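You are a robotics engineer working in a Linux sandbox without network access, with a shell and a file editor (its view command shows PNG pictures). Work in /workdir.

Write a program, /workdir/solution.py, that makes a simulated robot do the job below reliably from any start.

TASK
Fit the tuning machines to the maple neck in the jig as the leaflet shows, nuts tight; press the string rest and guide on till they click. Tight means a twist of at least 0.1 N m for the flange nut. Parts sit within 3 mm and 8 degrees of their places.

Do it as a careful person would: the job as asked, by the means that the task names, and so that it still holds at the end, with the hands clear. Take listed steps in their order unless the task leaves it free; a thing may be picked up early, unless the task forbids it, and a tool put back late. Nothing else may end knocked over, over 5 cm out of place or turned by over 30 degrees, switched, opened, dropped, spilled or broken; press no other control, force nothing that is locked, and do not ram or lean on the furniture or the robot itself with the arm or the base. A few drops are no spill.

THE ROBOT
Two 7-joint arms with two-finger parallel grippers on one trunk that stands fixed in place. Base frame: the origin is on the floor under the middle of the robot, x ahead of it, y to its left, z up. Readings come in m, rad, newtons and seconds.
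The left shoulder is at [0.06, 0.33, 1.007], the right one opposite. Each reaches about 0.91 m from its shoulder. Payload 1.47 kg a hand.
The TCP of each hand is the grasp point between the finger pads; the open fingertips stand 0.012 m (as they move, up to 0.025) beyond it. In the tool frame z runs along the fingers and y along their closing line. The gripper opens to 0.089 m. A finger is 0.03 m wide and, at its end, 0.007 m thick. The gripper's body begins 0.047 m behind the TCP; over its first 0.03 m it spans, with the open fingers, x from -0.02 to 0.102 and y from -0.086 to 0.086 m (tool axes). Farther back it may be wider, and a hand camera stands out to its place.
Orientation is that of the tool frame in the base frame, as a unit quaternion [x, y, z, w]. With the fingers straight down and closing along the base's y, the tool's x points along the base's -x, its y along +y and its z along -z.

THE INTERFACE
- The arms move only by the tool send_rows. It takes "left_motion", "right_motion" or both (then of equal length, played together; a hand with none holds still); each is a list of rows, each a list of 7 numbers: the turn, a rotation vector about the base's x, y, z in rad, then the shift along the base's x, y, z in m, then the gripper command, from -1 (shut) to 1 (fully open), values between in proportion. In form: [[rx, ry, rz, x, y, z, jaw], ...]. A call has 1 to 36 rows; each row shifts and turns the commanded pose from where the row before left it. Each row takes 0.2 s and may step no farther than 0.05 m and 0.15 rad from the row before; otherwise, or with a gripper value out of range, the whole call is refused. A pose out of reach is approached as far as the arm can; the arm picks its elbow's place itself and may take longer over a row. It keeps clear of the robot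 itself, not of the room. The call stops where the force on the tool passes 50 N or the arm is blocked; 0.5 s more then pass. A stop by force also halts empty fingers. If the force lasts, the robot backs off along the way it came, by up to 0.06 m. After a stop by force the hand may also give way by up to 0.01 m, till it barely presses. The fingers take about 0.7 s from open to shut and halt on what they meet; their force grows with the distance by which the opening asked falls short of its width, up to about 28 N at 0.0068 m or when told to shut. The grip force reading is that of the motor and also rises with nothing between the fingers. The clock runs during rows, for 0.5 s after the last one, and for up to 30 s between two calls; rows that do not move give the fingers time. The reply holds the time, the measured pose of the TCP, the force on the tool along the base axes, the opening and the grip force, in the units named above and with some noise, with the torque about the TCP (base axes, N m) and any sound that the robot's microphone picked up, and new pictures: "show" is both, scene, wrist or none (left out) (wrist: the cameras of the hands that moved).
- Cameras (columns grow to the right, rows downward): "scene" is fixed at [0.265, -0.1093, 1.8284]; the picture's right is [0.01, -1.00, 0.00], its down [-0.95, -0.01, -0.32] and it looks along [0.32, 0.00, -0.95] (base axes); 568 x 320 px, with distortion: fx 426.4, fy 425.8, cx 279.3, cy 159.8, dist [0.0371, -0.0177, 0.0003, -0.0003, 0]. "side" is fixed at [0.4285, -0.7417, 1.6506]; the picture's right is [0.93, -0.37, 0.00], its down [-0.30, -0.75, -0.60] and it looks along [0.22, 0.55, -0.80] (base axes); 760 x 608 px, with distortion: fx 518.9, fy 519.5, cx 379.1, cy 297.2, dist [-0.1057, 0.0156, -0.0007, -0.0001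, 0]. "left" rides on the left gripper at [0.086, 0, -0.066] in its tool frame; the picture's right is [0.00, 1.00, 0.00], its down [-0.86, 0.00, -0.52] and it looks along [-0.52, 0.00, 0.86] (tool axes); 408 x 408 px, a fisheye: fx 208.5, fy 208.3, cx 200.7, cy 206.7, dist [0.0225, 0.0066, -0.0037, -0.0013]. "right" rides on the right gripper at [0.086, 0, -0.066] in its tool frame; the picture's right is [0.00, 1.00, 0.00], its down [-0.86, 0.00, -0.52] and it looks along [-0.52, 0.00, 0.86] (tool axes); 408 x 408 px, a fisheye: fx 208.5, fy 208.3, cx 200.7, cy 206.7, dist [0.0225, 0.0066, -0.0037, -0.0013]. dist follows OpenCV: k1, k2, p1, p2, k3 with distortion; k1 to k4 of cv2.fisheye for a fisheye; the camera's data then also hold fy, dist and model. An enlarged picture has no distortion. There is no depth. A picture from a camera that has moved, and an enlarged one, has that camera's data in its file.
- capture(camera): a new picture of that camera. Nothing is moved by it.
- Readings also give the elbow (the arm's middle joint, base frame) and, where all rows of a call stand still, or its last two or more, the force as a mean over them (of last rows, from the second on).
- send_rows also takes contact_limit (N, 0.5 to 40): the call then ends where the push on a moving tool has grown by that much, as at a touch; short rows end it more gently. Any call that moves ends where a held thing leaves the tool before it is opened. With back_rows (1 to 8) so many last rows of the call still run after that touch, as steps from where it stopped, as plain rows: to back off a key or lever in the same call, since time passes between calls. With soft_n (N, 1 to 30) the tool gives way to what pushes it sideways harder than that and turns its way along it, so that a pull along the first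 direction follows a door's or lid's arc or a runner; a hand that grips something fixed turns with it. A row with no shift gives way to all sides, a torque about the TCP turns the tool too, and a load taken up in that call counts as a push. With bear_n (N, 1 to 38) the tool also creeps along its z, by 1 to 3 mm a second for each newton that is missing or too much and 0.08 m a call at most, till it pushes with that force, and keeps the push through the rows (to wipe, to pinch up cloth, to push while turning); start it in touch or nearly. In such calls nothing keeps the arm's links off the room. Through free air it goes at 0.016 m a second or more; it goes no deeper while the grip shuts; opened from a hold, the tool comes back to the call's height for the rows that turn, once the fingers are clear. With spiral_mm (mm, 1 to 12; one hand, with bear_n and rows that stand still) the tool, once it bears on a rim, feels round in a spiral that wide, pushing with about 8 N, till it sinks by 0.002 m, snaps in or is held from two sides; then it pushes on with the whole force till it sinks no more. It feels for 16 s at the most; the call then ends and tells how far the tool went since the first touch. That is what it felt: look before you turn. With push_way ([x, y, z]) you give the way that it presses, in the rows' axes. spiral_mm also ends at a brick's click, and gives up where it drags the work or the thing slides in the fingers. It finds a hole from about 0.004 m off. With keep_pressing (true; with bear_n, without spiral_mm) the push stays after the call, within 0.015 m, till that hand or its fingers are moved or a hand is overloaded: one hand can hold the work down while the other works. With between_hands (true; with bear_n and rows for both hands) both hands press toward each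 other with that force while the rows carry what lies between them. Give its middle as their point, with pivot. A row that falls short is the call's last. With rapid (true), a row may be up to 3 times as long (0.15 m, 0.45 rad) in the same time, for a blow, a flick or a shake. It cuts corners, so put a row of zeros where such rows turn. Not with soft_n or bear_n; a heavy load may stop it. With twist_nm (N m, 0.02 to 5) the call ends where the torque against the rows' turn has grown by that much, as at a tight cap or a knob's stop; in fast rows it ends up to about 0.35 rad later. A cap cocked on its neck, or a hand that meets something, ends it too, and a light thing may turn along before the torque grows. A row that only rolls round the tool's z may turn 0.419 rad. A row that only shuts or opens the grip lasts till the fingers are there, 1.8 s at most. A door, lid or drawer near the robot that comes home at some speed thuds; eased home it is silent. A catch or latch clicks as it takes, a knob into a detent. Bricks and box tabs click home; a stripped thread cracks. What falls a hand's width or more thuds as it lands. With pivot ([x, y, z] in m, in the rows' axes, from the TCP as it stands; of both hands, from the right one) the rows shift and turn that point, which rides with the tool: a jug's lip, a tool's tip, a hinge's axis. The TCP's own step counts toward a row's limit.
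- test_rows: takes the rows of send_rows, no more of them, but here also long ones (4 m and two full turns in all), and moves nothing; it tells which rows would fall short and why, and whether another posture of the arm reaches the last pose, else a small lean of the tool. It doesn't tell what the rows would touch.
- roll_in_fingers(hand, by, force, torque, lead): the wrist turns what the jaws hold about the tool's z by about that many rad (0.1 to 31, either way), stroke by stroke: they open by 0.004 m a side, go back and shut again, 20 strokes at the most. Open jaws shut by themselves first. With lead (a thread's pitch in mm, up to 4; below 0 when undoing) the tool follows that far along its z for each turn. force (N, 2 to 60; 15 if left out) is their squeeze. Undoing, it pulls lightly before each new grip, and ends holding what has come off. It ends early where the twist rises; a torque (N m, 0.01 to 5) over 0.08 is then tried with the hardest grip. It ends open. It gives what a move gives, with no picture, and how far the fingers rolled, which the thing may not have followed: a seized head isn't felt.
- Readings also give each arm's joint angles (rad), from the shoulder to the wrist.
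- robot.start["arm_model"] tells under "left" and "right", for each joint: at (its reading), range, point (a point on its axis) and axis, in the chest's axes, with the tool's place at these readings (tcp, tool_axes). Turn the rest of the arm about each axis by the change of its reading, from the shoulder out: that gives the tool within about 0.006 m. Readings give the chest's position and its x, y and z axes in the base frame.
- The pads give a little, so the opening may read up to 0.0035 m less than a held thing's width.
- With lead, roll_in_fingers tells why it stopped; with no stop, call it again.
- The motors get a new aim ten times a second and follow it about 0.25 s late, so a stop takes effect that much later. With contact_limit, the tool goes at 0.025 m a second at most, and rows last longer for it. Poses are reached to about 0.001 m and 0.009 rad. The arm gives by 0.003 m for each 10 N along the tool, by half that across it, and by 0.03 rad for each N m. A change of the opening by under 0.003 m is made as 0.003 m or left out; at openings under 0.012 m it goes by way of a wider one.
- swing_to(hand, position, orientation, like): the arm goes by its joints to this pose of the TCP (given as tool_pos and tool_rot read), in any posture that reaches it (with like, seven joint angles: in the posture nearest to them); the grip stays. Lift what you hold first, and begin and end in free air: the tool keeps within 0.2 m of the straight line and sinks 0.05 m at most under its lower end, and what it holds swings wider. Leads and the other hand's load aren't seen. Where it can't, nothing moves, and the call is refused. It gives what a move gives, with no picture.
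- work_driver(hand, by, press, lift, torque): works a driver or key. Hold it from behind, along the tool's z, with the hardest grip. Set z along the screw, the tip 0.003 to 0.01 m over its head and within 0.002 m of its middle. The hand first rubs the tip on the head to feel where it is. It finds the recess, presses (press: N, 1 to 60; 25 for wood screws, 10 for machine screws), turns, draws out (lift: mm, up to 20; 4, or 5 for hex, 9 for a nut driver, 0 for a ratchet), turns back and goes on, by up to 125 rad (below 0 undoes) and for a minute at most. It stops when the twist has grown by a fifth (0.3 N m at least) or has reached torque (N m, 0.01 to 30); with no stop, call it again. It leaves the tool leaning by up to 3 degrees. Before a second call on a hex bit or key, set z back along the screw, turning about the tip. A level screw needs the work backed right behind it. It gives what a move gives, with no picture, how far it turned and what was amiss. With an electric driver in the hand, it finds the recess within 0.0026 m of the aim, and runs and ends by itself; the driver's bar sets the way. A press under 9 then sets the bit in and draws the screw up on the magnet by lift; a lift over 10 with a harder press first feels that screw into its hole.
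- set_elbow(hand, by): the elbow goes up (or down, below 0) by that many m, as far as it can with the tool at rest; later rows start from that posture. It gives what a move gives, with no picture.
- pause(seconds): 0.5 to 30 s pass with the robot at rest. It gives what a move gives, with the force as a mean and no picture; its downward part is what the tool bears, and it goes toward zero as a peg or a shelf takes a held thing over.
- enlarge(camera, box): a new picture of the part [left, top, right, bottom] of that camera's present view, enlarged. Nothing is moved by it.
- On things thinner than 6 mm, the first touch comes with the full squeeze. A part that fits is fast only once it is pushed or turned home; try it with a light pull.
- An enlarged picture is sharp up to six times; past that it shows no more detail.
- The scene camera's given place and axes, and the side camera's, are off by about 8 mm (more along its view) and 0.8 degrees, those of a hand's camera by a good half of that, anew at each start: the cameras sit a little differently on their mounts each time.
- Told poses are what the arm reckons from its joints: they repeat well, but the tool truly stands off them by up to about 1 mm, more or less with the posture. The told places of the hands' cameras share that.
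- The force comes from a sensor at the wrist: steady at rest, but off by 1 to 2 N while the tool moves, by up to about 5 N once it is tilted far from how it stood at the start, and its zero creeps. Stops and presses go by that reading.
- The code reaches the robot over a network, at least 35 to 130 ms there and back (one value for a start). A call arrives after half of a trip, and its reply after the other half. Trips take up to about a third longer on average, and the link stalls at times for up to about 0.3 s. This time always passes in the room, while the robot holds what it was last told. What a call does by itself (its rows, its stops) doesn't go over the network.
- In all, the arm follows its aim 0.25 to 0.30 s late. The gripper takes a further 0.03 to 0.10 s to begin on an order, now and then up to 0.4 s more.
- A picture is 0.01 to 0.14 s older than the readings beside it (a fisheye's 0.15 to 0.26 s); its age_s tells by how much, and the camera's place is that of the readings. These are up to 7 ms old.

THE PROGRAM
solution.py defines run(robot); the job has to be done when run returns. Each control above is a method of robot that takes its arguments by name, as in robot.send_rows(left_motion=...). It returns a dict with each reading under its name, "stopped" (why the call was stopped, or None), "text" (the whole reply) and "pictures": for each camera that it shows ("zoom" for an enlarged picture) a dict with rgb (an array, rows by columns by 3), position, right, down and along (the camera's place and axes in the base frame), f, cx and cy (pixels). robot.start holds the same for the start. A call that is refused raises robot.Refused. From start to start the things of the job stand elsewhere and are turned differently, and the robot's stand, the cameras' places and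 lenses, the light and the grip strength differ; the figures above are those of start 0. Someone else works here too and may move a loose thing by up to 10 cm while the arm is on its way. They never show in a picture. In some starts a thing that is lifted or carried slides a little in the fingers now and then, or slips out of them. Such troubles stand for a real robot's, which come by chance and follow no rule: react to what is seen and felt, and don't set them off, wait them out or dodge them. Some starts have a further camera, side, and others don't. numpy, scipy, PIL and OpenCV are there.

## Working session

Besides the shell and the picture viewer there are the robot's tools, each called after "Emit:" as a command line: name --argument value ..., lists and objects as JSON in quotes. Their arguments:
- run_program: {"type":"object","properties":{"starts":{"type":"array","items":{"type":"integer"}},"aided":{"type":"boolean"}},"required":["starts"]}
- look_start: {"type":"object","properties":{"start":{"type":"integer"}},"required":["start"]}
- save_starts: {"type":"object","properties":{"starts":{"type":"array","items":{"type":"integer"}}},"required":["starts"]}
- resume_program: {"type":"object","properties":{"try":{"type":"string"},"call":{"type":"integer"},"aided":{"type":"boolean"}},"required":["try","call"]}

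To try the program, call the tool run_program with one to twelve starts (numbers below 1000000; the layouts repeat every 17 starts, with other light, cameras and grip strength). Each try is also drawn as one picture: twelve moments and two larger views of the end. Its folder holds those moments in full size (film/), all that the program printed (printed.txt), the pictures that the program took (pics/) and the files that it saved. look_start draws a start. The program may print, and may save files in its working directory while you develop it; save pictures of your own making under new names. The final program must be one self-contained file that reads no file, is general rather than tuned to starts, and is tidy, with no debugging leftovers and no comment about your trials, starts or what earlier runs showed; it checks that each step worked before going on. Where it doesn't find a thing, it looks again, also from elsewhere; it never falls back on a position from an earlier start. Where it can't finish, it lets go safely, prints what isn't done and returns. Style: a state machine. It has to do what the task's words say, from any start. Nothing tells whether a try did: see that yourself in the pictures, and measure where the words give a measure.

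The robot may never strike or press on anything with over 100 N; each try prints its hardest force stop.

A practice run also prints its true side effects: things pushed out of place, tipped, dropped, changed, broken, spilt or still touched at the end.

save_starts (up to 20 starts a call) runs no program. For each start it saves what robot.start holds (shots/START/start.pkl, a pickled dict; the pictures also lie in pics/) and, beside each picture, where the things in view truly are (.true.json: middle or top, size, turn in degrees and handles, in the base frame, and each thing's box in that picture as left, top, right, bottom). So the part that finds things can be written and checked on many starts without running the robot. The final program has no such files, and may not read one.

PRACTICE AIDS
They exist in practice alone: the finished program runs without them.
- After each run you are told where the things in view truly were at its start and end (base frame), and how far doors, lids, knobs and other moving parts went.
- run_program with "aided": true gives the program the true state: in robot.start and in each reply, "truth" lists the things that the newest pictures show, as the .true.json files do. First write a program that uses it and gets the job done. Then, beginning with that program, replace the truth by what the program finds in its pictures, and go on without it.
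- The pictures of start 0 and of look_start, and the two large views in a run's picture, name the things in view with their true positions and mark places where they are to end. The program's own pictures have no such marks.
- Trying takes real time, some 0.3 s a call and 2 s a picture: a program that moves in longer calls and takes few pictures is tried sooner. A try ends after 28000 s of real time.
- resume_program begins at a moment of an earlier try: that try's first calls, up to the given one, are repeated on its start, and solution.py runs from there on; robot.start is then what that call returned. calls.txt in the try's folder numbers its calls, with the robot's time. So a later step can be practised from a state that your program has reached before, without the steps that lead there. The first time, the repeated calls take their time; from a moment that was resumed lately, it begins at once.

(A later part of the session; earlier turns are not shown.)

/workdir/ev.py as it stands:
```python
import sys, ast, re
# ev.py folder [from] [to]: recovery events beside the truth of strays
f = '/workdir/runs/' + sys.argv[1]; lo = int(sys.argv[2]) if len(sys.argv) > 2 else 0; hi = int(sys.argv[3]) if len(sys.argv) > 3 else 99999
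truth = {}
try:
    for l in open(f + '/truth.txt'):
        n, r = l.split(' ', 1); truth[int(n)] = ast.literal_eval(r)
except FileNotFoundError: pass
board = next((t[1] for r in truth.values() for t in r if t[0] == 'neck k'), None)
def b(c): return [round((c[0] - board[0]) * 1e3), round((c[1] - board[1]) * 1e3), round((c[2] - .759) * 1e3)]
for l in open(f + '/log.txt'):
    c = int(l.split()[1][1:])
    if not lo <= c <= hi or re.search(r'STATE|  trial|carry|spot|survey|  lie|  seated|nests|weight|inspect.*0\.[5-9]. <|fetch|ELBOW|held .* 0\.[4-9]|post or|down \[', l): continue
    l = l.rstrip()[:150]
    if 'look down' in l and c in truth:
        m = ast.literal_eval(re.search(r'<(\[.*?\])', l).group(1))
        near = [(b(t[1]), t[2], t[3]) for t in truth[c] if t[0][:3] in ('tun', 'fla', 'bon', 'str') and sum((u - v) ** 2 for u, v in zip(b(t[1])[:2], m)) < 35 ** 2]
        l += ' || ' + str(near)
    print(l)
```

```bash
cd /workdir; cat src/40_bench.py
```

```text
# ---------------------------------------------------------------- the bench

JIG_BESIDE_NECK = Pose(vec(133, 0, -11))
BOARD_UNDER_JIG = Pose(vec(-55, -100, -15))
VANTAGES = vec(0, 335), vec(45, 290), vec(-10, 380)
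ANY_YAW = range(0, 360, 15)
PASSING_HEIGHT, SWINGING_HEIGHT = 0.095, 0.11
LEEWAY = 8 * MM
FLOOR = 8 * MM
CLUTTER_GAP, CLUTTER_HEIGHT = 0.025, 0.085
DRAG = 30


class Bench:
    """What is known of the things on the bench, and the moves that find, fetch and put down loose parts."""

    def __init__(self, robot):
        self.left, self.right = Arm(robot, 'left'), Arm(robot, 'right')
        self.neck = self.jig = self.board = None
        self.loose, self.fitted = [], []
        self.refuted, self.fumbled, self.blocked = [], [], []
        self.reference, self.mat, self.vain_searches = [], None, 0

    # ---- getting about

    def travel(self, arm, goal):
        arm.travel(goal, self.jig.p[2] + PASSING_HEIGHT)

    def carry(self, arm, goal, leeway=LEEWAY):
        """Takes what the arm holds to over the goal, by the way along which it would have least far to fall.

        Near anything tall the hand goes by feel, since a part that has slid in the fingers hangs lower than reckoned.
        """
        kind, hold = arm.held
        relief = Relief(self.board, self.fixtures() + [part.placed for part in self.loose + self.fitted])
        walls, roof, ground = relief.spread(0.025), relief.spread(leeway), relief.spread(-6 * MM)
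        unseen = TUNER.points[:, 2].max() if self.missing(TUNERS) > (kind is TUNERS) else FLOOR
        roof.heights = np.maximum(roof.heights, self.board.p[2] + unseen) + leeway
        held = hold.inverse()(kind.shape.points[::5])
        body = np.r_[held, whole_hand(kind.width).points]
        start, end = arm.aim, Pose([*goal.p[:2], arm.aim.p[2]], goal.R)

        def route(*vias):
            stops = start, righted(start), *vias, righted(end), end
            poses = [start] + [pose for a, b in zip(stops, stops[1:]) for pose in arm.path(a, b, 0.02)]
            lifts, rows = np.array([-roof.gap(pose(body)) for pose in poses]), np.arange(len(poses))
            lifts[0], lifts[-1] = max(lifts[0], 0.0), max(lifts[-1], goal.p[2] - end.p[2])
            lifts = (lifts - 12 * MM * (abs(rows - rows[:, None]) - 1).clip(0)).max(1)
            return [pose.raised(lift) for pose, lift in zip(poses, lifts)]

        def risk(poses):
            return sum(1 + (ground.gap(pose(held)) / 0.025) ** 2 for pose in poses)

        vias = [Pose([*self.board(vec(x, y))[:2], end.p[2]], righted(end).R) for x in range(-95, 96, 30) for y in range(170, 451, 35)]
        poses = min([route()] + [route(via) for via in vias if arm.reaches(via.raised(0.06))], key=risk)
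        log('carry', len(poses), risk(poses), np.array([ground.gap(pose(held)) for pose in poses[::2]]).round(3) * 1e3)
        clear = list(itertools.takewhile(lambda pose: walls.under(pose(held)).max() < self.board.p[2] + 13 * MM, poses[1:]))
        arm.follow(arm.path(start, poses[0], 0.015) + poses[:1] + clear, guarded=poses[1 + len(clear):])

    def descend(self, arm, goal, within=MM):
        """Comes down that near to the goal, feeling for anything in the way; returns the hand's load in free air."""
        if arm.held:
            self.carry(arm, goal.raised(2 * MM))
        else:
            self.travel(arm, goal.raised(np.clip(self.jig.p[2] + PASSING_HEIGHT - goal.p[2], 0.0, 0.05)))
        load = arm.load
        if arm.touch(goal, 5.0, 3 * MM, hold=2) and arm.pose.p[2] - goal.p[2] > within:
            self.blocked.append(goal)
            log('blocked', (arm.pose.p - goal.p) * 1e3, arm.read('force'))
            raise Trouble(f'something is in the way of the {arm.side} hand')
        return load

    def retire(self, arm, goal):
        """Goes half of the way to a goal high above the bench and swings the rest."""
        if norm(goal.p - arm.pose.p) > 5 * MM or angle_between(goal.R, arm.pose.R) > 3.0:
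            start = arm.aim.raised(max(0.0, self.jig.p[2] + SWINGING_HEIGHT - arm.aim.p[2]))
            poses = arm.path(righted(start), goal) or [goal]
            self.travel(arm, poses[len(poses) // 2])
            arm.swing(goal)

    def park(self, arm):
        self.retire(arm, Pose(arm.shoulder + vec(340, 0, 80), pointing(180)))

    def use(self, arm):
        """Gets the other arm out of this one's way."""
        self.park(self.right if arm is self.left else self.left)
        return arm

    def hand_for(self, pose):
        """The left arm if it reaches the pose with ease, else whichever reaches it better."""
        return self.use(max(self.left, self.right, key=lambda arm: min(arm.slack(pose.raised(0.04)), 12 * MM)))

    # ---- choosing a hold

    def fixtures(self):
        return [(NECK, self.neck), (NESTS, self.jig), (PLATE, self.jig), (BOARD, self.board)]

    def known(self):
        return [part for part in self.loose + self.fitted if part.sure]

    def obstacles(self, but=None):
        return np.concatenate([pose(shape.points) for shape, pose in self.fixtures()]
                              + [part.points[::3] for part in self.loose + self.fitted if part is not but])

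    def effort(self, arm, opening, tool, points):
        """How awkward it is for the arm to stand at that pose with its jaws so far open; infinite if it cannot."""
        if not (arm.reaches(tool) and arm.reaches(tool.raised(self.jig.p[2] + SWINGING_HEIGHT - tool.p[2]))):
            return np.inf
        room = arm.clearance(tool, opening, points) - 0.6 * MM
        if room <= 0.0:
            return np.inf
        hand = (self.board.inverse() @ tool)(whole_hand(opening).points)
        overhang = np.minimum((hand - BOARD_HALF)[:, :2].max(1) - CLUTTER_GAP, CLUTTER_HEIGHT - hand[:, 2]).max(initial=0.0)
        setbacks = sum((tool.R[:, 1] @ pose.R[:, 1]) ** 8 + (angle_between(tool.R, pose.R) < 6.0)
                       for pose in self.blocked if norm(tool.p - pose.p) < 20 * MM)
        return (arm.winding(tool) / 110) ** 2 + 2 * MM / room + overhang / (3 * MM) + 3 * setbacks

    def bound_for(self, arm, part, holds, places):
        """Those holds with which the arm can set the part on one of the places, with that effort added."""
        points = self.obstacles(but=part)
        holds = [(hold, cost + min(self.effort(arm, part.kind.opening, place @ hold, points) for place in places))
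                 for hold, cost in holds]
        return [(hold, cost) for hold, cost in holds if cost < np.inf]

    def choose(self, arm, part, holds):
        """The least effort with which the arm takes the part and nothing else, and the hold for that."""
        best, others = (np.inf, None), self.obstacles(but=part)
        points = self.obstacles() if part.stray else others
        for hold, cost in sorted(holds, key=lambda way: way[1]):
            if cost < best[0]:
                cost += self.effort(arm, part.kind.opening, part.pose @ hold, points)
                if cost < best[0] and arm.clearance(part.pose @ hold, part.kind.width, others) > 0.0:
                    best = cost, hold
        return best

    def handiest(self, arm, places):
        """That one of the places on which the arm most easily sets what it holds."""
        (kind, hold), points = arm.held, self.obstacles()
        return min(places, key=lambda place: self.effort(arm, kind.opening, place @ hold, points))

    # ---- looking for parts

    def missing(self, kind):
        """How many parts of that kind are neither fitted nor known to lie about."""
        return kind.count - sum(part.kind.name == kind.name for part in self.fitted + self.loose)

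    def doubts(self, kind, spot):
        """How often a part of that kind has been looked for or reached for at that spot in vain."""
        return sum(name == kind.name and norm((spot - other)[:2]) < 8 * MM for name, other in self.refuted + self.fumbled)

    def look_out(self, vantage):
        """Brings the left hand's camera high over a point of the board."""
        self.retire(self.use(self.left), self.left.viewpoint(self.board(vantage), 0.30, 8))

    def overview(self):
        """Whole pictures that between them show the loose parts, the jig and the table round them."""
        self.look_out(VANTAGES[0])
        self.left.grip(FULL_OPENING)
        views = [self.left.look()]
        for vantage, winding in (VANTAGES[0], 90), (vec(50, 70), 0):
            self.left.go(self.left.viewpoint(self.board(vantage), 0.30, 8, winding))
            views.append(self.left.look())
        return views

    def survey(self):
        """Looks over the end of the board where the loose parts lie; strays are kept in mind."""
        self.look_out(VANTAGES[self.vain_searches % len(VANTAGES)])
        survey = Survey([self.left.look(self.board(vec(x, y)), 0.097) for x in (-75, 75) for y in (260, 410)], self.board)
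        self.mat = survey.hue
        self.loose = [part for part in self.loose if part.stray and self.doubts(part.kind, part.pose.p) < 2]
        for part in self.loose:
            survey.claim(part)
        for kind in TUNERS, NUTS, RESTS, GUIDES:
            avoid = [spot for name, spot in self.refuted if name == kind.name]
            self.loose += survey.find(kind, self.missing(kind) * (3 if kind is GUIDES else 1), avoid)
        log('survey', [sum(p.kind is k for p in self.loose) for k in (TUNERS, NUTS, RESTS, FLAT_RESTS, GUIDES)])
        return survey

    def landing(self, view, point):
        """Where the line of sight through a point meets the neck, the jig, the board or the table."""
        spots = np.array([view.cast(point, self.board.p[2] + z * MM) for z in range(55, -11, -1)])
        return spots[np.argmax(spots[:, 2] <= Relief(self.board, self.fixtures()).under(spots))]

    def look_round(self, kind, spot):
        """Pictures of a spot from above and from two sides, without the known parts of that kind."""
        arm, views = self.use(self.left), []
        poses = [arm.viewpoint(spot, 0.19, angle, winding) for angle in (0, 28, -18) for winding in (0, 70, -70)]
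        poses = [pose for pose in poses if arm.reaches(pose.raised(0.02))]
        arm.grip(FULL_OPENING)
        for _ in poses[:3]:
            taken = np.array([view.camera.p for view in views])
            self.travel(arm, max(poses, key=lambda pose: norm(taken - pose(arm.mount.p)).min()) if views else poses[0])
            views.append(arm.look(spot, kind.radius + SEARCH_RADIUS + 5 * MM))
        alike = [part.placed for part in self.known() if part.kind.name == kind.name]
        return [view.without(alike).behind((NECK, self.neck.raised(-2 * MM)), *alike) for view in views]

    def look_down(self, kind, spot):
        """The best fit of a part that stands or lies in any way near a spot."""
        mounted = [part.placed for part in self.fitted if kind.count == 1]
        ground = Relief(self.board, [(NECK, self.neck), (PLATE, self.jig), (BOARD, self.board), *mounted])
        spot = np.r_[spot[:2], ground.under(spot)]
        views = self.look_round(kind, spot)
        if not views:
            return Part(kind, upright(spot), 0.0)
        log('spot', kind.name, len(views), self.board.inverse()(spot) * 1e3, self.mat)
        seen = identify(views, kind, spot, ground, self.mat)
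        log('look down', seen.kind.name, seen.merit, self.board.inverse() @ seen.pose, 'gap', ground.gap(seen.points) * 1e3)
        for view in views:
            show(view, seen.placed)
        if seen.pose.tilt < 8.0 and abs(seen.pose.p[2] - self.board.p[2]) < 3 * MM:
            return Part(seen.kind, upright([*seen.pose.p[:2], self.board.p[2]], seen.pose.yaw), seen.merit)
        return seen

    def make_out(self, kind, spot):
        """Looks down at a spot, and once more at what it shows if that is neither clearly the part nor clearly not."""
        seen = self.look_down(kind, spot)
        if 0.6 < seen.merit < 1.15:
            return max(seen, self.look_down(kind, seen.middle), key=merit_of)
        return seen

    def look_closely(self, arm, part):
        """What a picture from close by makes of a standing part."""
        yaw = arm.facing(part.pose.p) - part.pose.yaw
        hovers = [part.pose.raised(0.05) @ part.kind.hold(yaw, pitch) for pitch in (0, 10, 20, -10, -20, 30)]
        self.travel(self.use(arm), next((pose for pose in hovers if arm.reaches(pose.raised(0.03))), hovers[-1]))
        view = arm.look(part.middle, part.kind.radius + 14 * MM)
        seen = inspect(view, part, self.board)
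        log('inspect', seen.kind.name, 'flat' * (seen.kind is FLAT_RESTS), part.merit, seen.merit, self.board.inverse() @ seen.pose)
        show(view, seen.placed)
        return seen

    def confirm(self, arm, part):
        """Makes sure of a part and its pose: from close by, and from several sides if it is a stray or there is a doubt."""
        doubts = self.doubts(part.kind, part.pose.p)
        seen = Part(part.kind, part.pose, 0.0) if part.stray or doubts % 3 == 2 else self.look_closely(arm, part)
        self.loose = [other for other in self.loose if other is not part and norm(other.pose.p - seen.pose.p) > 10 * MM]
        if doubts or not seen.sure:
            seen = max(seen, self.make_out(part.kind, part.middle), key=merit_of)
        if not seen.sure:
            self.refuted.append((part.kind.name, part.pose.p))
            raise Trouble(f'the {part.kind.name} is not where it seemed to be')
        return self.note(seen)

    def note(self, seen):
        """Keeps a part in mind, in place of whatever else was less surely seen there."""
        self.loose = [part for part in self.loose if part.sure or norm(seen.points - part.middle).min() > 4 * MM] + [seen]
        self.refuted = [(name, spot) for name, spot in self.refuted if norm((spot - seen.pose.p)[:2]) > 10 * MM]
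        return seen

    def leads(self, kind, survey):
        """Where a lost part may be: under where it slipped, where the bench has changed, where the survey hints at one."""
        known = [part.placed for part in self.known() if part.kind.name == kind.name or part in self.loose]
        changed = [(size, self.landing(after, spot)) for before, after in zip(self.reference, self.overview())
                   for size, spot in changes(before, after, self.board, known)]
        changed += [(80, arm.lost_at) for arm in (self.left, self.right) if arm.lost_at is not None]
        log('hunt', [(size, (self.board.inverse()(spot) * 1e3).round().tolist()) for size, spot in changed])
        return ([spot for _, spot in sorted(changed, key=lambda change: -change[0])[:8]]
                + [part.pose.p for part in survey.find(kind, 3, strictness=0.5)])

    def hunt(self, kind, survey):
        """Follows up the leads, the fresh ones first, till one shows a part of that kind."""
        searched = []
        for spot in sorted(self.leads(kind, survey), key=lambda spot: self.doubts(kind, spot)):
            if all(norm((spot - other)[:2]) > 0.6 * SEARCH_RADIUS for other in searched):
                searched.append(spot)
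                seen = self.make_out(kind, spot)
                if seen.sure:
                    return self.note(seen)
                self.refuted.append((kind.name, spot))
        return None

    def pick_out(self, kind, effort=lambda part: 0.0):
        """Surveys the loose parts and returns the handiest of that kind; strays come first."""
        def rank(part):
            return (-12.0 if part.stray else min(effort(part), 20.0) - 4 * part.merit) + 30 * self.doubts(kind, part.pose.p)

        survey = self.survey()
        found = self.hunt(kind, survey) if self.missing(kind) > 0 else None
        parts = [part for part in self.loose if part.kind.name == kind.name]
        if not parts:
            self.refuted, self.vain_searches = [], self.vain_searches + 1
            raise Trouble(f'no {kind.name} is to be seen')
        part = min(parts, key=rank)
        return part if part is found and part.stray else self.confirm(self.left, part)

    # ---- handling parts

    def take(self, arm, part, hold):
        """Grips the part and lifts it a little."""
        self.fumbled.append((part.kind.name, part.pose.p))
        if hold is None:
            raise Trouble(f'the {part.kind.name} cannot be got at')
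        kind, tool = part.kind, part.pose @ hold
        self.use(arm).grip(kind.opening)
        unladen = self.descend(arm, tool, MM if kind in RESTS.guises else 3.5 * MM)
        if norm(arm.pose.p - tool.p) > 0.8 * MM and not arm.reading['stopped']:
            arm.settle(tool, 0.6 * MM)
        width = arm.grip(0.0)
        log('take', kind.name, 'width', width * 1e3, 'winding', arm.winding(tool), 'lean', 180 - tool.tilt, 'miss', (arm.pose.p - tool.p) * 1e3)
        if not -3 * MM < width - kind.width < 4.5 * MM:
            raise Trouble(f'the {kind.name} is not between the fingers')
        miss = part.pose.inverse()(arm.pose.p) - hold.p
        arm.rise(4 * MM)
        log('weight', arm.load - unladen)
        if arm.load - unladen > 1.8:
            arm.go(tool)
            raise Trouble(f'the fingers hold something heavier than the {kind.name}')
        arm.held = kind, hold.shifted(miss - hold.R[:, 1] * (miss @ hold.R[:, 1]))
        arm.lost_at = None
        self.fumbled.pop()
        self.loose.remove(part)

    def put_down(self, arm, places=None):
        """Sets what the arm holds on a free spot of the mat; places gives a spot's poses for it, with their costs."""
        (kind, hold), points = self.use(arm).held, self.obstacles()

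        def as_held(spot):
            turns = [turn('z', yaw) if hold.tilt > 140.0 else pointing(yaw) @ hold.R.T for yaw in ANY_YAW]
            return [(kind.resting(spot, R), 0.0) for R in turns]

        tall = points[points[:, 2] > self.board.p[2] + 2 * MM]
        spots = [self.board(vec(x, y)) for x in range(-100, 101, 20) for y in range(225, 431, 20)]
        spots.sort(key=lambda spot: 0.1 * norm(spot - arm.pose.p)
                   - min(norm((tall - spot)[:, :2]).min(), kind.radius + 25 * MM))
        for spot in spots:
            options = [(cost + self.effort(arm, kind.opening, place @ hold, points), place)
                       for place, cost in (places or as_held)(spot)
                       if norm((tall - place(kind.middle))[:, :2]).min() > 0.9 * kind.radius]
            effort, place = min(options, key=lambda option: option[0], default=(np.inf, None))
            if effort < np.inf:
                break
        else:
            raise Trouble(f'there is no room to put the {kind.name} down')
        goal = place @ hold
        self.carry(arm, goal, LEEWAY if places else 4 * LEEWAY)
        arm.touch(goal.raised(-4 * MM), slow=30 * MM)
        log('put down', kind.name, self.board.inverse() @ place, (arm.pose.p - goal.p) * 1e3)
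        if arm.pose.p[2] - goal.p[2] > 30 * MM:
            self.blocked.append(goal)
            raise Trouble(f'the {kind.name} does not come down on the mat')
        arm.release()
        arm.rise(0.05)
        self.loose.append(Part(kind, place))
        return place

    def places_for(self, taker, holds):
        """A function that gives the upright poses on a spot, each with the taker's effort for its best hold there."""
        def cost(place):
            return min((cost + (taker.winding(place @ hold) / 110) ** 2 for hold, cost in holds
                        if taker.reaches((place @ hold).raised(0.04)) and taker.slack(place @ hold) > 0.025), default=np.inf)

        return lambda spot: [(upright(spot, yaw), cost(upright(spot, yaw))) for yaw in ANY_YAW]

    def shift(self, part, taker, holds):
        """Moves a part with the left hand from where it is awkward to get to a better spot."""
        (beyond, out), yaws = beyond_edge(self.board, part.pose.p), ANY_YAW
        if part.kind in RESTS.guises:
            part.kind, yaws = FLAT_RESTS, (90, 270)
        elif part.kind is NUTS and part.pose.p[2] < self.board.p[2] - MM and beyond < 15 * MM:
            part.pose = upright([*part.pose(vec(z=4.5))[:2], self.board.p[2] - BOARD_THICKNESS], part.pose.yaw)
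            yaws = [heading(out) - part.pose.yaw + yaw for yaw in (0, 180)]
        _, hold = self.choose(self.left, part, part.kind.holds(yaws, offsets=(-12, -10, -8, 8, 10, 12)))
        if hold is None:
            return self.rescue(part)
        self.take(self.left, part, hold)
        self.put_down(self.left, self.places_for(taker, holds))

    def rescue_holds(self, part):
        """The holds across a part's axis, however it lies; the cheaper, the better they right it."""
        part.kind = kind = CROSSWISE_RESTS if part.kind is FLAT_RESTS else part.kind
        ground, waists = Relief(self.board, self.fixtures()), part.pose(kind.waists)
        axis, corners = (waists[1] - waists[0]) / norm(waists[1] - waists[0]), np.concatenate(hand_solids(kind.opening))
        holds = []
        for yaw in heading(axis) + np.array(ANY_YAW):
            skew = abs(pointing(yaw)[:, 1] @ axis)
            for waist, pitch, offset, depth in itertools.product(
                    waists, (0, -16, 16, 30), (0, -7, 7, -11, 11, -14, 14), (2, 4, 8)) if skew < 0.2 else ():
                tool = Pose(waist, pointing(yaw, pitch)) @ Pose(vec(offset, 0, depth) - finger_reach(kind.width) * UP)
                if ground.gap(tool(corners)) > 0.8 * MM:
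                    hold = part.pose.inverse() @ tool
                    tilt = kind.righting(hold)[1]
                    holds.append((hold, tilt / 8 + 8 * (tilt > 40) + abs(pitch) / 10 + abs(offset) / 8 + 8 / depth + 15 * skew))
        return holds

    def drag(self, part):
        """Draws a part that the jaws cannot get round toward open ground, with the shut fingers' tips on its top."""
        arm, points, others = self.left, part.points, self.obstacles(but=part)
        top = points[points[:, 2] > points[:, 2].max() - 2 * MM].mean(0)
        hindrances = KDTree(others[others[:, 2] > points[:, 2].min() + 2 * MM])
        tools = [(Pose(top) @ hold, cost) for hold, cost in PROD.holds(ANY_YAW, (0, 12, 26), (-11, 11))]
        tools = [(tool, cost) for tool, cost in tools if self.effort(arm, 0.0, tool, others) < np.inf]

        def drawback(shift):
            room = np.mean([min(hindrances.query(points[::9] + share * shift)[0].min(), 12 * MM) for share in (0.2, 0.5, 1.0)])
            return (max(beyond_edge(self.board, top + shift)[0] + 0.02, 0.0) - room) / MM

        self.fumbled.append((part.kind.name, part.pose.p))
        shifts = sorted((turn('z', way) @ vec(DRAG) for way in ANY_YAW), key=drawback)
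        for shift in shifts[2 * self.doubts(part.kind, part.pose.p) - 2:][:12]:
            efforts = [cost + max(self.effort(arm, 0.0, tool.shifted(share * shift), others) for share in (0, 0.5, 1))
                       for tool, cost in tools]
            if min(efforts, default=np.inf) < np.inf:
                break
        else:
            raise Trouble(f'the {part.kind.name} cannot be got at')
        tool, _ = tools[np.argmin(efforts)]
        self.use(arm).grip(0.0)
        self.travel(arm, tool.raised(0.014))
        arm.touch(tool.raised(-5 * MM), slow=19 * MM)
        log('drag', self.board.inverse() @ part.pose, shift @ self.board.R * 1e3, 'touch', (arm.pose.p - tool.p) * 1e3)
        arm.send(arm.path(arm.aim, arm.aim.shifted(shift), 3 * MM), bear_n=4, soft_n=6, push_way=DOWNWARD)
        log('dragged', (arm.pose.p - tool.p) @ self.board.R * 1e3, arm.read('force'))
        self.loose.remove(part)
        arm.lost_at = top + shift / 2
        arm.rise(0.04)

    def rescue(self, part):
        """Takes a stray up and sets it on the mat: on its foot, or else so that it can be tipped onto that next."""
        holds = self.rescue_holds(part)
        arm = self.left if self.choose(self.left, part, holds)[1] else self.right
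        _, hold = self.choose(arm, part, holds)
        if hold is None or self.doubts(part.kind, part.pose.p) % 3 == 2:
            return self.drag(part)
        self.take(arm, part, hold)
        pitch, tilt = part.kind.righting(hold)
        log('rescue', 'hold', hold, 'pitch', pitch, 'tilt', tilt)
        windings = (50, 70, 90) if pitch > 30 else (-90, 90) if tilt > 40 and pitch < 0 else range(-60, 61, 15)

        def places(spot):
            turns = [pointing(arm.facing(spot) + arm.outward * winding, pitch) @ hold.R.T for winding in windings]
            return [(part.kind.resting(spot, R), 0.0) for R in turns]

        self.put_down(arm, places)

    def fetch(self, arm, part, holds, places=()):
        """Takes a part up with a hold that suits one of the places; tells if it has, or has only made it easier to get."""
        kind = part.kind
        if part.stray:
            self.rescue(part)
            return False
        holds = self.bound_for(arm, part, holds, places) if places else holds
        if not holds:
            raise Trouble(f'the place of the {kind.name} is out of reach')
        effort, hold = self.choose(arm, part, holds)
        log('fetch', kind.name, 'effort', effort, 'least', min(cost for _, cost in holds))
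        off_mat = abs(part.pose.p[2] - self.board.p[2]) > MM or part.pose.tilt > 5.0
        if off_mat or effort > min(cost for _, cost in holds) + 9.0:
            self.shift(part, arm, holds)
            return False
        if arm is self.right:
            part = self.confirm(arm, part)
            _, hold = self.choose(arm, part, holds if part.kind is kind else [])
        self.take(arm, part, hold)
        return True

    def present(self, arm, place, height, radius):
        """Brings the held part that high over its place and corrects the hold by a close picture, which it returns."""
        kind, hold = arm.held
        self.descend(arm, (place @ hold).raised(height))
        tool = Pose(arm.pose.p, (place @ hold).R)
        expected = tool @ hold.inverse()
        view = arm.look((expected(kind.middle) + place(kind.middle)) / 2, radius)
        trials = [expected @ upright(vec(), yaw) for yaw in ((0, -5, 5, -10, 10, -15, 15) if kind is TUNERS else [0])]
        seen, merit = locate(view, kind.shape, trials, 2.5 * MM, kind.freedom)
        log('held', kind.name, merit, expected.inverse() @ seen, 'width', arm.opening * 1e3)
        show(view, (kind.shape, seen))
        if merit < 0.3:
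            raise Trouble(f'the {kind.name} has shifted in the fingers')
        arm.held = kind, seen.inverse() @ tool
        return view.behind((kind.shape, seen))
```

```bash
cd /workdir; cat nuts.sh; cat /tmp/x.py; cat drop.py; W=200 ./nuts.sh 050_start180 110 take_rest
```

```text
#!/bin/bash
# nuts.sh folder lines: recovery events from the first nut on
c=$(grep -m1 "STATE ${3:-take_nut}" runs/$1/log.txt | awk '{print substr($2,2)}')
python3 ev.py $1 $c | grep -v -E "take nut width 1[34]|dropped the|spiral|held nut 0.[6-9]" | sed -E 's/ c[0-9]+//; s/\.0\b//g; s/, /,/g' | cut -c1-${W:-150} | head -${2:-30}
END_AT, LIMIT, HIGH, TIGHTEN = None, 4200, 0.3, 6
DROP['tuner'], MOST['tuner'] = 0.2, 1
DROP['nut'], MOST['nut'] = 0.3, 1
DROP['string guide'], MOST['string guide'] = 0.9, 1
DROP['string rest'], MOST['string rest'] = 0.7, 1

# ---- development only: deliberate drops, and an early end
DROP = {'tuner': 0.0, 'nut': 0.0, 'string rest': 0.0, 'string guide': 0.0}
MOST = {'tuner': 0, 'nut': 0, 'string rest': 0, 'string guide': 0}
TIGHTEN, END_AT, LIMIT, HIGH = 6, None, 9999, 0.0
_R = {}
_take = Bench.take
def take(self, arm, part, hold):
    _take(self, arm, part, hold)
    rng = _R.setdefault('rng', np.random.default_rng(int(self.jig.p[0] * 1e7) % 100003))
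    name = part.kind.name
    _R['armed'] = MOST[name] > 0 and not part.stray and rng.random() < DROP[name]
Bench.take = take
_follow = Arm.follow
def follow(self, poses, guarded=()):
    every = list(poses) + list(guarded)
    if not (self.held and _R.get('armed') and len(every) > 6 and norm(every[-1].p - self.aim.p) > 0.06):
        return _follow(self, poses, guarded)
    if self.held[0] is FLAT_RESTS and _R['rng'].random() < 0.5:
        return _follow(self, poses, guarded)
    _R['armed'] = False
    MOST[self.held[0].name] -= 1
    far = np.array([norm((p.p - every[0].p)[:2]) for p in every])
    k = max(2, int(np.argmax(far >= _R['rng'].uniform(0.3, 1.0) * far.max())) + 1)
    slow = k > len(poses) + 1
    if _R['rng'].random() < HIGH:
        every, slow = [p.raised(min(0.03, 0.01 * i)) for i, p in enumerate(every)], False
    if slow:
        self.send(every[:k - 1], hold=2); every = self.path(self.aim, every[k - 1], 0.005) + self.path(every[k - 1], every[min(k, len(every) - 1)], 0.005); k = int(_R['rng'].integers(1, len(every) + 1))
    if k > 30:
        self.send(every[:k - 20]); every, k = every[k - 20:], 20
    path = [self.aim] + every[:k + 2]
    kind, self.held = self.held[0], None
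    wide = 2 * (kind.width + 0.008) / FULL_OPENING - 1
    rows = [[*rotvec(b.R @ a.R.T).tolist(), *(b.p - a.p).tolist(), -1.0 if i < k - 1 else wide] for i, (a, b) in enumerate(zip(path, path[1:]))]
    self.call('send_rows', **{f'{self.side}_motion': rows + [[0, 0, 0, 0, 0, 0, wide]] * 2})
    self.aim, self.jaw, self.lost_at = self.pose, wide, path[min(k + 1, len(path) - 1)](finger_reach(0.0) * UP)
    log('DROPPED', kind.name, 'slow' * slow, _STATE['job'].board.inverse() @ path[min(k, len(path) - 1)])
    raise Trouble(f'dropped the {kind.name}')
Arm.follow = follow
_tighten = Job.tighten_nut
def tighten_nut(self):
    if len(self.loose_nuts) <= 6 - TIGHTEN:
        self.loose_nuts, self.reference = [], self.overview()
        return self.take_rest
    return _tighten(self)
Job.tighten_nut = tighten_nut
class _End(Exception): pass
_log2, _run = log, run
def log(*a):
    _log2(*a)
    if a[0] == 'STATE' and (a[1] == END_AT or _CLOCK[0] > LIMIT): raise _End(a[1])
def run(robot):
    try: _run(robot)
    except _End as e: print('ended at', e, round(_CLOCK[0]))
1972 v158 inspect string rest flat 1.74 1.37 <[-50.1,212.9,0] yaw 84.3 tilt 0>
1981 v158 take string rest width 41.80 winding 15.44 lean 0.00 miss [0,-0.2,0]
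2009 v158 hand over 5.90 [0.4,-0,1.1]
2025 v158 DROPPED string rest slow <[24.5,10.2,88.9] yaw -179.9 tilt 180>
2049 v165 hunt [(127,[-56,-17,0]),(124,[-54,-17,0]),(11,[-83,-23,0]),(104,[-52,-11,0]),(12,[-81,-15.
2062 v168 look down string rest 1.66 <[-58,-11.5,0.1] yaw 7.2 tilt 3.3> gap -0.35 || [([-58,-11,3],-13,90)]
2068 v169 inspect string rest flat 1.66 1.28 <[-58.2,-11.5,0] yaw 7.4 tilt 0>
2075 v169 blocked [0.8,0.2,8.6] [-0.7,-0.8,1.2]
2075 v169 TROUBLE something is in the way of the left hand
2095 v176 hunt [(127,[-50,-17,0]),(26,[-79,-22,0]),(18,[80,57,41]),(119,[-68,-20,0]),(77,[52,-40,
2106 v179 look down string rest 1.68 <[-58.1,-11.6,-0.2] yaw -172.8 tilt 5.3> gap -0.81 || [([-58,-11,3],-13,90)]
2114 v180 inspect string rest flat 1.68 1.25 <[-58.1,-11.4,0] yaw -172.6 tilt 0>
2124 v183 look down string rest 1.79 <[-58.2,-11.1,-0.2] yaw 7.2 tilt 4.1> gap -0.74 || [([-58,-11,3],-13,90)]
2138 v183 blocked [1.4,0.6,8.3] [-0.7,-1.2,0]
2138 v183 TROUBLE something is in the way of the left hand
2159 v190 hunt [(124,[-68,-20,0]),(23,[-39,-15,0]),(10,[25,96,41]),(6,[32,52,41]),(3,[99,51,14]
2172 v193 look down string rest 1.66 <[-58.2,-10.7,-0.4] yaw 7.3 tilt 8.4> gap -1.41 || [([-58,-11,3],-13,90)]
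2184 v193 drag <[-58.2,-10.7,-0.4] yaw 7.3 tilt 8.4> [-15,26,0] touch [-0.2,-0.6,0.3]
2187 v193 dragged [-15.4,26.1,-5.5] [-0.9,-1.3,0]
2207 v200 hunt [(131,[-52,-15,0]),(18,[-81,-22,0]),(3,[75,98,41]),(2,[148,212,-9]),(123,[-70,-17,
2220 v203 look down string rest 1.79 <[-57.6,-15.2,1.8] yaw -171.2 tilt 82.6> gap -1.04 || [([-58,-9,3],-13,90)]
2232 v203 drag <[-57.6,-15.2,1.8] yaw -171.2 tilt 82.6> [-26,15,0] touch [-0.6,0.7,0.1]
2234 v203 dragged [-27.4,15.1,-2.7] [-0.3,-1.4,0.3]
2256 v210 hunt [(130,[-58,-15,0]),(15,[77,53,41]),(121,[-58,-16,0]),(58,[53,-40,51]),(29,[72,-74,
2268 v213 look down string rest 1.79 <[-58.6,-8.6,-0.6] yaw 9 tilt 3.4> gap -1.11 || [([-59,-9,3],-13,90)]
2274 v214 inspect string rest flat 1.79 1.23 <[-58.5,-9,0] yaw 9 tilt 0>
2284 v217 look down string rest 1.87 <[-58.6,-9.1,-0.1] yaw 9 tilt 2.7> gap -0.42 || [([-59,-9,3],-13,90)]
2296 v217 blocked [1,0.5,5.9] [-0.6,-1.4,1.8]
2296 v217 TROUBLE something is in the way of the left hand
2317 v224 hunt [(134,[-52,-15,0]),(17,[-80,-21,0]),(7,[79,51,41]),(4,[56,26,41]),(116,[-68,-17,0.
2329 v227 look down string rest 1.83 <[-58.7,-8.4,-0.3] yaw 9 tilt 7.9> gap -1.14 || [([-59,-9,3],-13,90)]
2343 v230 look down string rest 1.80 <[-58.6,-8.4,-0.5] yaw 8.9 tilt 7.1> gap -1.38 || [([-59,-9,3],-13,90)]
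2354 v230 blocked [-0.2,-0.9,8.5] [-0.8,-1.7,0.8]
2354 v230 TROUBLE something is in the way of the left hand
2374 v237 hunt [(135,[-52,-15,0]),(19,[-81,-20,0]),(2,[33,52,41]),(2,[82,58,41]),(2,[146,262,-9
2386 v240 look down string rest 1.82 <[-59.5,-3.1,2.1] yaw 5.4 tilt 86.3> gap -0.73 || [([-59,-9,3],-13,90)]
2398 v240 drag <[-59.5,-3.1,2.1] yaw 5.4 tilt 86.3> [-26,15,0] touch [0.6,0.4,0.2]
2401 v240 dragged [-26.4,15.5,-1.8] [-1,-1.4,0.6]
2423 v247 hunt [(126,[-60,-15,0]),(123,[-70,-17,0]),(26,[80,139,41]),(18,[-41,-10,0]),(6,[14,111,
2436 v250 look down string rest 1.76 <[-58.8,-8.2,-0.1] yaw 9 tilt 1.2> gap -0.47 || [([-59,-8,3],-13,90)]
2442 v251 inspect string rest flat 1.76 1.28 <[-59,-8.1,0] yaw 8 tilt 0>
2452 v254 look down string rest 1.83 <[-58.8,-7.8,-0.3] yaw 9 tilt 6.3> gap -0.99 || [([-59,-8,3],-13,90)]
2463 v254 blocked [0.1,-0,4.3] [-0.5,-0.7,1.8]
2463 v254 TROUBLE something is in the way of the left hand
2483 v261 hunt [(127,[-64,-15,0]),(22,[79,56,41]),(9,[-36,-3,0]),(120,[-66,-17,0]),(46,[70,7,51
2495 v264 look down string rest 1.83 <[-58.9,-7.6,-0.5] yaw 9 tilt 8.2> gap -1.49 || [([-59,-8,3],-13,90)]
2508 v264 drag <[-58.9,-7.6,-0.5] yaw 9 tilt 8.2> [15,-26,0] touch [0.5,-0,0.5]
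2511 v264 dragged [11.7,-13.8,1.2] [-10.1,16.8,0.9]
2532 v271 hunt [(131,[37,172,41]),(127,[-56,-27,0]),(117,[84,192,0]),(112,[73,172,41]),(114,[90,67
2547 v274 look down string rest 0.59 <[49.9,175.6,71.1] yaw 62.6 tilt 60.3> gap 12.23 || [([30,203,6],-85,0)]
2565 v277 look down string rest 1.89 <[-54.1,-16.9,-0.6] yaw 9.2 tilt 8.1> gap -1.55 || [([-54,-17,3],-13,90)]
2580 v277 drag <[-54.1,-16.9,-0.6] yaw 9.2 tilt 8.1> [-29,-7.8,0] touch [-0.2,0,0.7]
2582 v277 dragged [-24.6,-4.2,0.8] [5.6,4.5,4.8]
2603 v284 hunt [(132,[34,175,41]),(130,[-54,-25,0]),(125,[84,192,0]),(121,[73,172,41]),(112,[88,64
2617 v287 look down string rest 1.79 <[-53.4,-23,1.6] yaw -166 tilt 81.6> gap -1.39 || [([-54,-17,3],-13,90)]
2630 v287 drag <[-53.4,-23,1.6] yaw -166 tilt 81.6> [-7.8,29,0] touch [-0.5,0.3,0]
2633 v287 dragged [-8,30.3,-4.4] [-0.4,-1.3,0.4]
2655 v294 hunt [(137,[39,173,41]),(130,[-56,-36,0]),(125,[76,172,41]),(120,[-102,-32,0]),(111,[92,63
2669 v297 look down string rest 1.90 <[-54.5,-16.5,-0.5] yaw -170.6 tilt 13.4> gap -1.97 || [([-54,-17,3],-13,90)]
2684 v297 drag <[-54.5,-16.5,-0.5] yaw -170.6 tilt 13.4> [-15,-26,0] touch [0.4,-0.5,-0.4]
2687 v297 dragged [-3.4,-9.2,-0.3] [7.2,21.5,5.6]
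2709 v304 hunt [(142,[32,170,41]),(131,[-74,-32,0]),(110,[73,171,41]),(117,[37,44,41]),(109,[111,186
2723 v307 look down string rest 0.40 <[35.4,191.4,24.2] yaw -88.9 tilt 70.4> gap 4.24 || [([28,201,6],-85,0)]
2740 v310 look down string rest 0.53 <[83.2,175.7,86.6] yaw -55.4 tilt 60.9> gap 29.76 || []
2760 v313 look down string rest 1.86 <[-55.9,-19.5,-0.3] yaw 11.1 tilt 3> gap -0.81 || [([-56,-19,3],-13,90)]
2766 v314 inspect string rest flat 1.86 1.13 <[-55.7,-19.9,0] yaw 10.9 tilt 0>
2776 v317 look down string rest 1.89 <[-55.7,-19.4,-0] yaw 10.9 tilt 1.3> gap -0.20 || [([-56,-19,3],-13,90)]
2787 v317 blocked [0.5,-0.3,8.3] [-0.4,-1.4,1.7]
2787 v317 TROUBLE something is in the way of the left hand
2809 v324 hunt [(133,[38,173,41]),(130,[76,171,41]),(130,[-66,-29,0]),(111,[80,189,0]),(107,[91,68
2824 v327 look down string rest 1.97 <[-55.9,-19.3,-0.4] yaw 10.9 tilt 0.7> gap -0.45 || [([-56,-19,3],-13,90)]
2836 v330 look down string rest 1.84 <[-55.9,-19.1,-0] yaw 10.8 tilt 5.6> gap -0.65 || [([-56,-19,3],-13,90)]
2852 v330 blocked [-0.2,-1.4,8.3] [-0.4,-1.2,1.3]
2852 v330 TROUBLE something is in the way of the left hand
2872 v337 hunt [(138,[35,170,41]),(131,[-62,-27,0]),(128,[71,171,41]),(116,[-104,-37,0]),(114,[77,18
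2886 v340 look down string rest 1.92 <[-55.8,-19.3,-0.3] yaw 10.9 tilt 1.1> gap -0.44 || [([-56,-19,3],-13,90)]
2893 v341 inspect string rest flat 1.92 1.25 <[-55.9,-19.3,0] yaw 9.8 tilt 0>
2905 v344 look down string rest 1.93 <[-55.7,-19.5,0] yaw 11 tilt 0.2> gap 0.01 || [([-56,-19,3],-13,90)]
2916 v344 blocked [-0.2,0.1,8.4] [-0.8,-1,1.4]
2916 v344 TROUBLE something is in the way of the left hand
2936 v351 hunt [(135,[45,172,41]),(130,[-80,-34,0]),(118,[-40,-36,0]),(111,[78,170,41]),(107,[77,190
2951 v354 look down string rest 1.95 <[-55.9,-18.5,-0.6] yaw 10.9 tilt 8.6> gap -1.59 || [([-56,-19,3],-13,90)]
2963 v354 drag <[-55.9,-18.5,-0.6] yaw 10.9 tilt 8.6> [21.2,21.2,0] touch [-0.4,-0.1,0.8]
2966 v354 dragged [21.1,21.6,-4] [-1,-0.9,0.7]
2988 v361 hunt [(141,[37,171,41]),(131,[-66,-29,0]),(128,[76,170,41]),(112,[91,63,41]),(110,[82,189.
3003 v364 look down string rest 1.94 <[-55.6,-19.1,-0.1] yaw 10.7 tilt 0.7> gap -0.23 || [([-56,-19,3],-13,90)]
3014 v367 look down string rest 1.85 <[-55.6,-19.2,-0.2] yaw 10.8 tilt 2.3> gap -0.45 || [([-56,-19,3],-13,90)]
3032 v367 take string rest width 41.80 winding -35.65 lean 0.00 miss [-0,0.3,-0.1]
3049 v367 put down string rest <[-60,225,0] yaw 75.1 tilt 0> [0.1,-0.7,0.1]
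3063 v372 inspect string rest flat 1.69 1.39 <[-60,224.3,0] yaw 75.4 tilt 0>
3071 v372 take string rest width 41.80 winding 5.57 lean 0.00 miss [-0.3,-0.7,0.6]
3093 v372 hand over 5.90 [0.6,0,-0.3]
3120 v372 stood [0.5,0.2,-0.1] width 5.90
3122 v372 regrip [0.7,-0.1,0.2]
3128 v373 slot 0.32 <[0.1,1.7,0] yaw 0 tilt 0>
3132 v373 fretboard 3.10
3141 v373 stood [-0,-0,0.4] width 5.90
3144 v373 regrip [-0.4,0.6,-0.8]
3150 v374 slot 0.36 <[-0.1,0.8,0] yaw 0 tilt 0>
3154 v374 fretboard 3.00
3163 v374 stood [-0.1,0.2,0] width 5.90
3165 v374 regrip [0.2,-0,0.3]
3171 v375 slot 0.38 <[-0.3,1.7,0] yaw 0 tilt 0>
3175 v375 fretboard 2.80
3184 v375 stood [0.2,0.2,-0.1] width 5.90
3187 v375 regrip [0.3,0.4,0.2]
3193 v376 slot 0.33 <[-0.1,0.8,0] yaw 0 tilt 0>
3197 v376 fretboard 2.70
3206 v376 stood [0.4,-0.2,-0.1] width 5.90
3208 v376 regrip [0.3,0.1,0.1]
```

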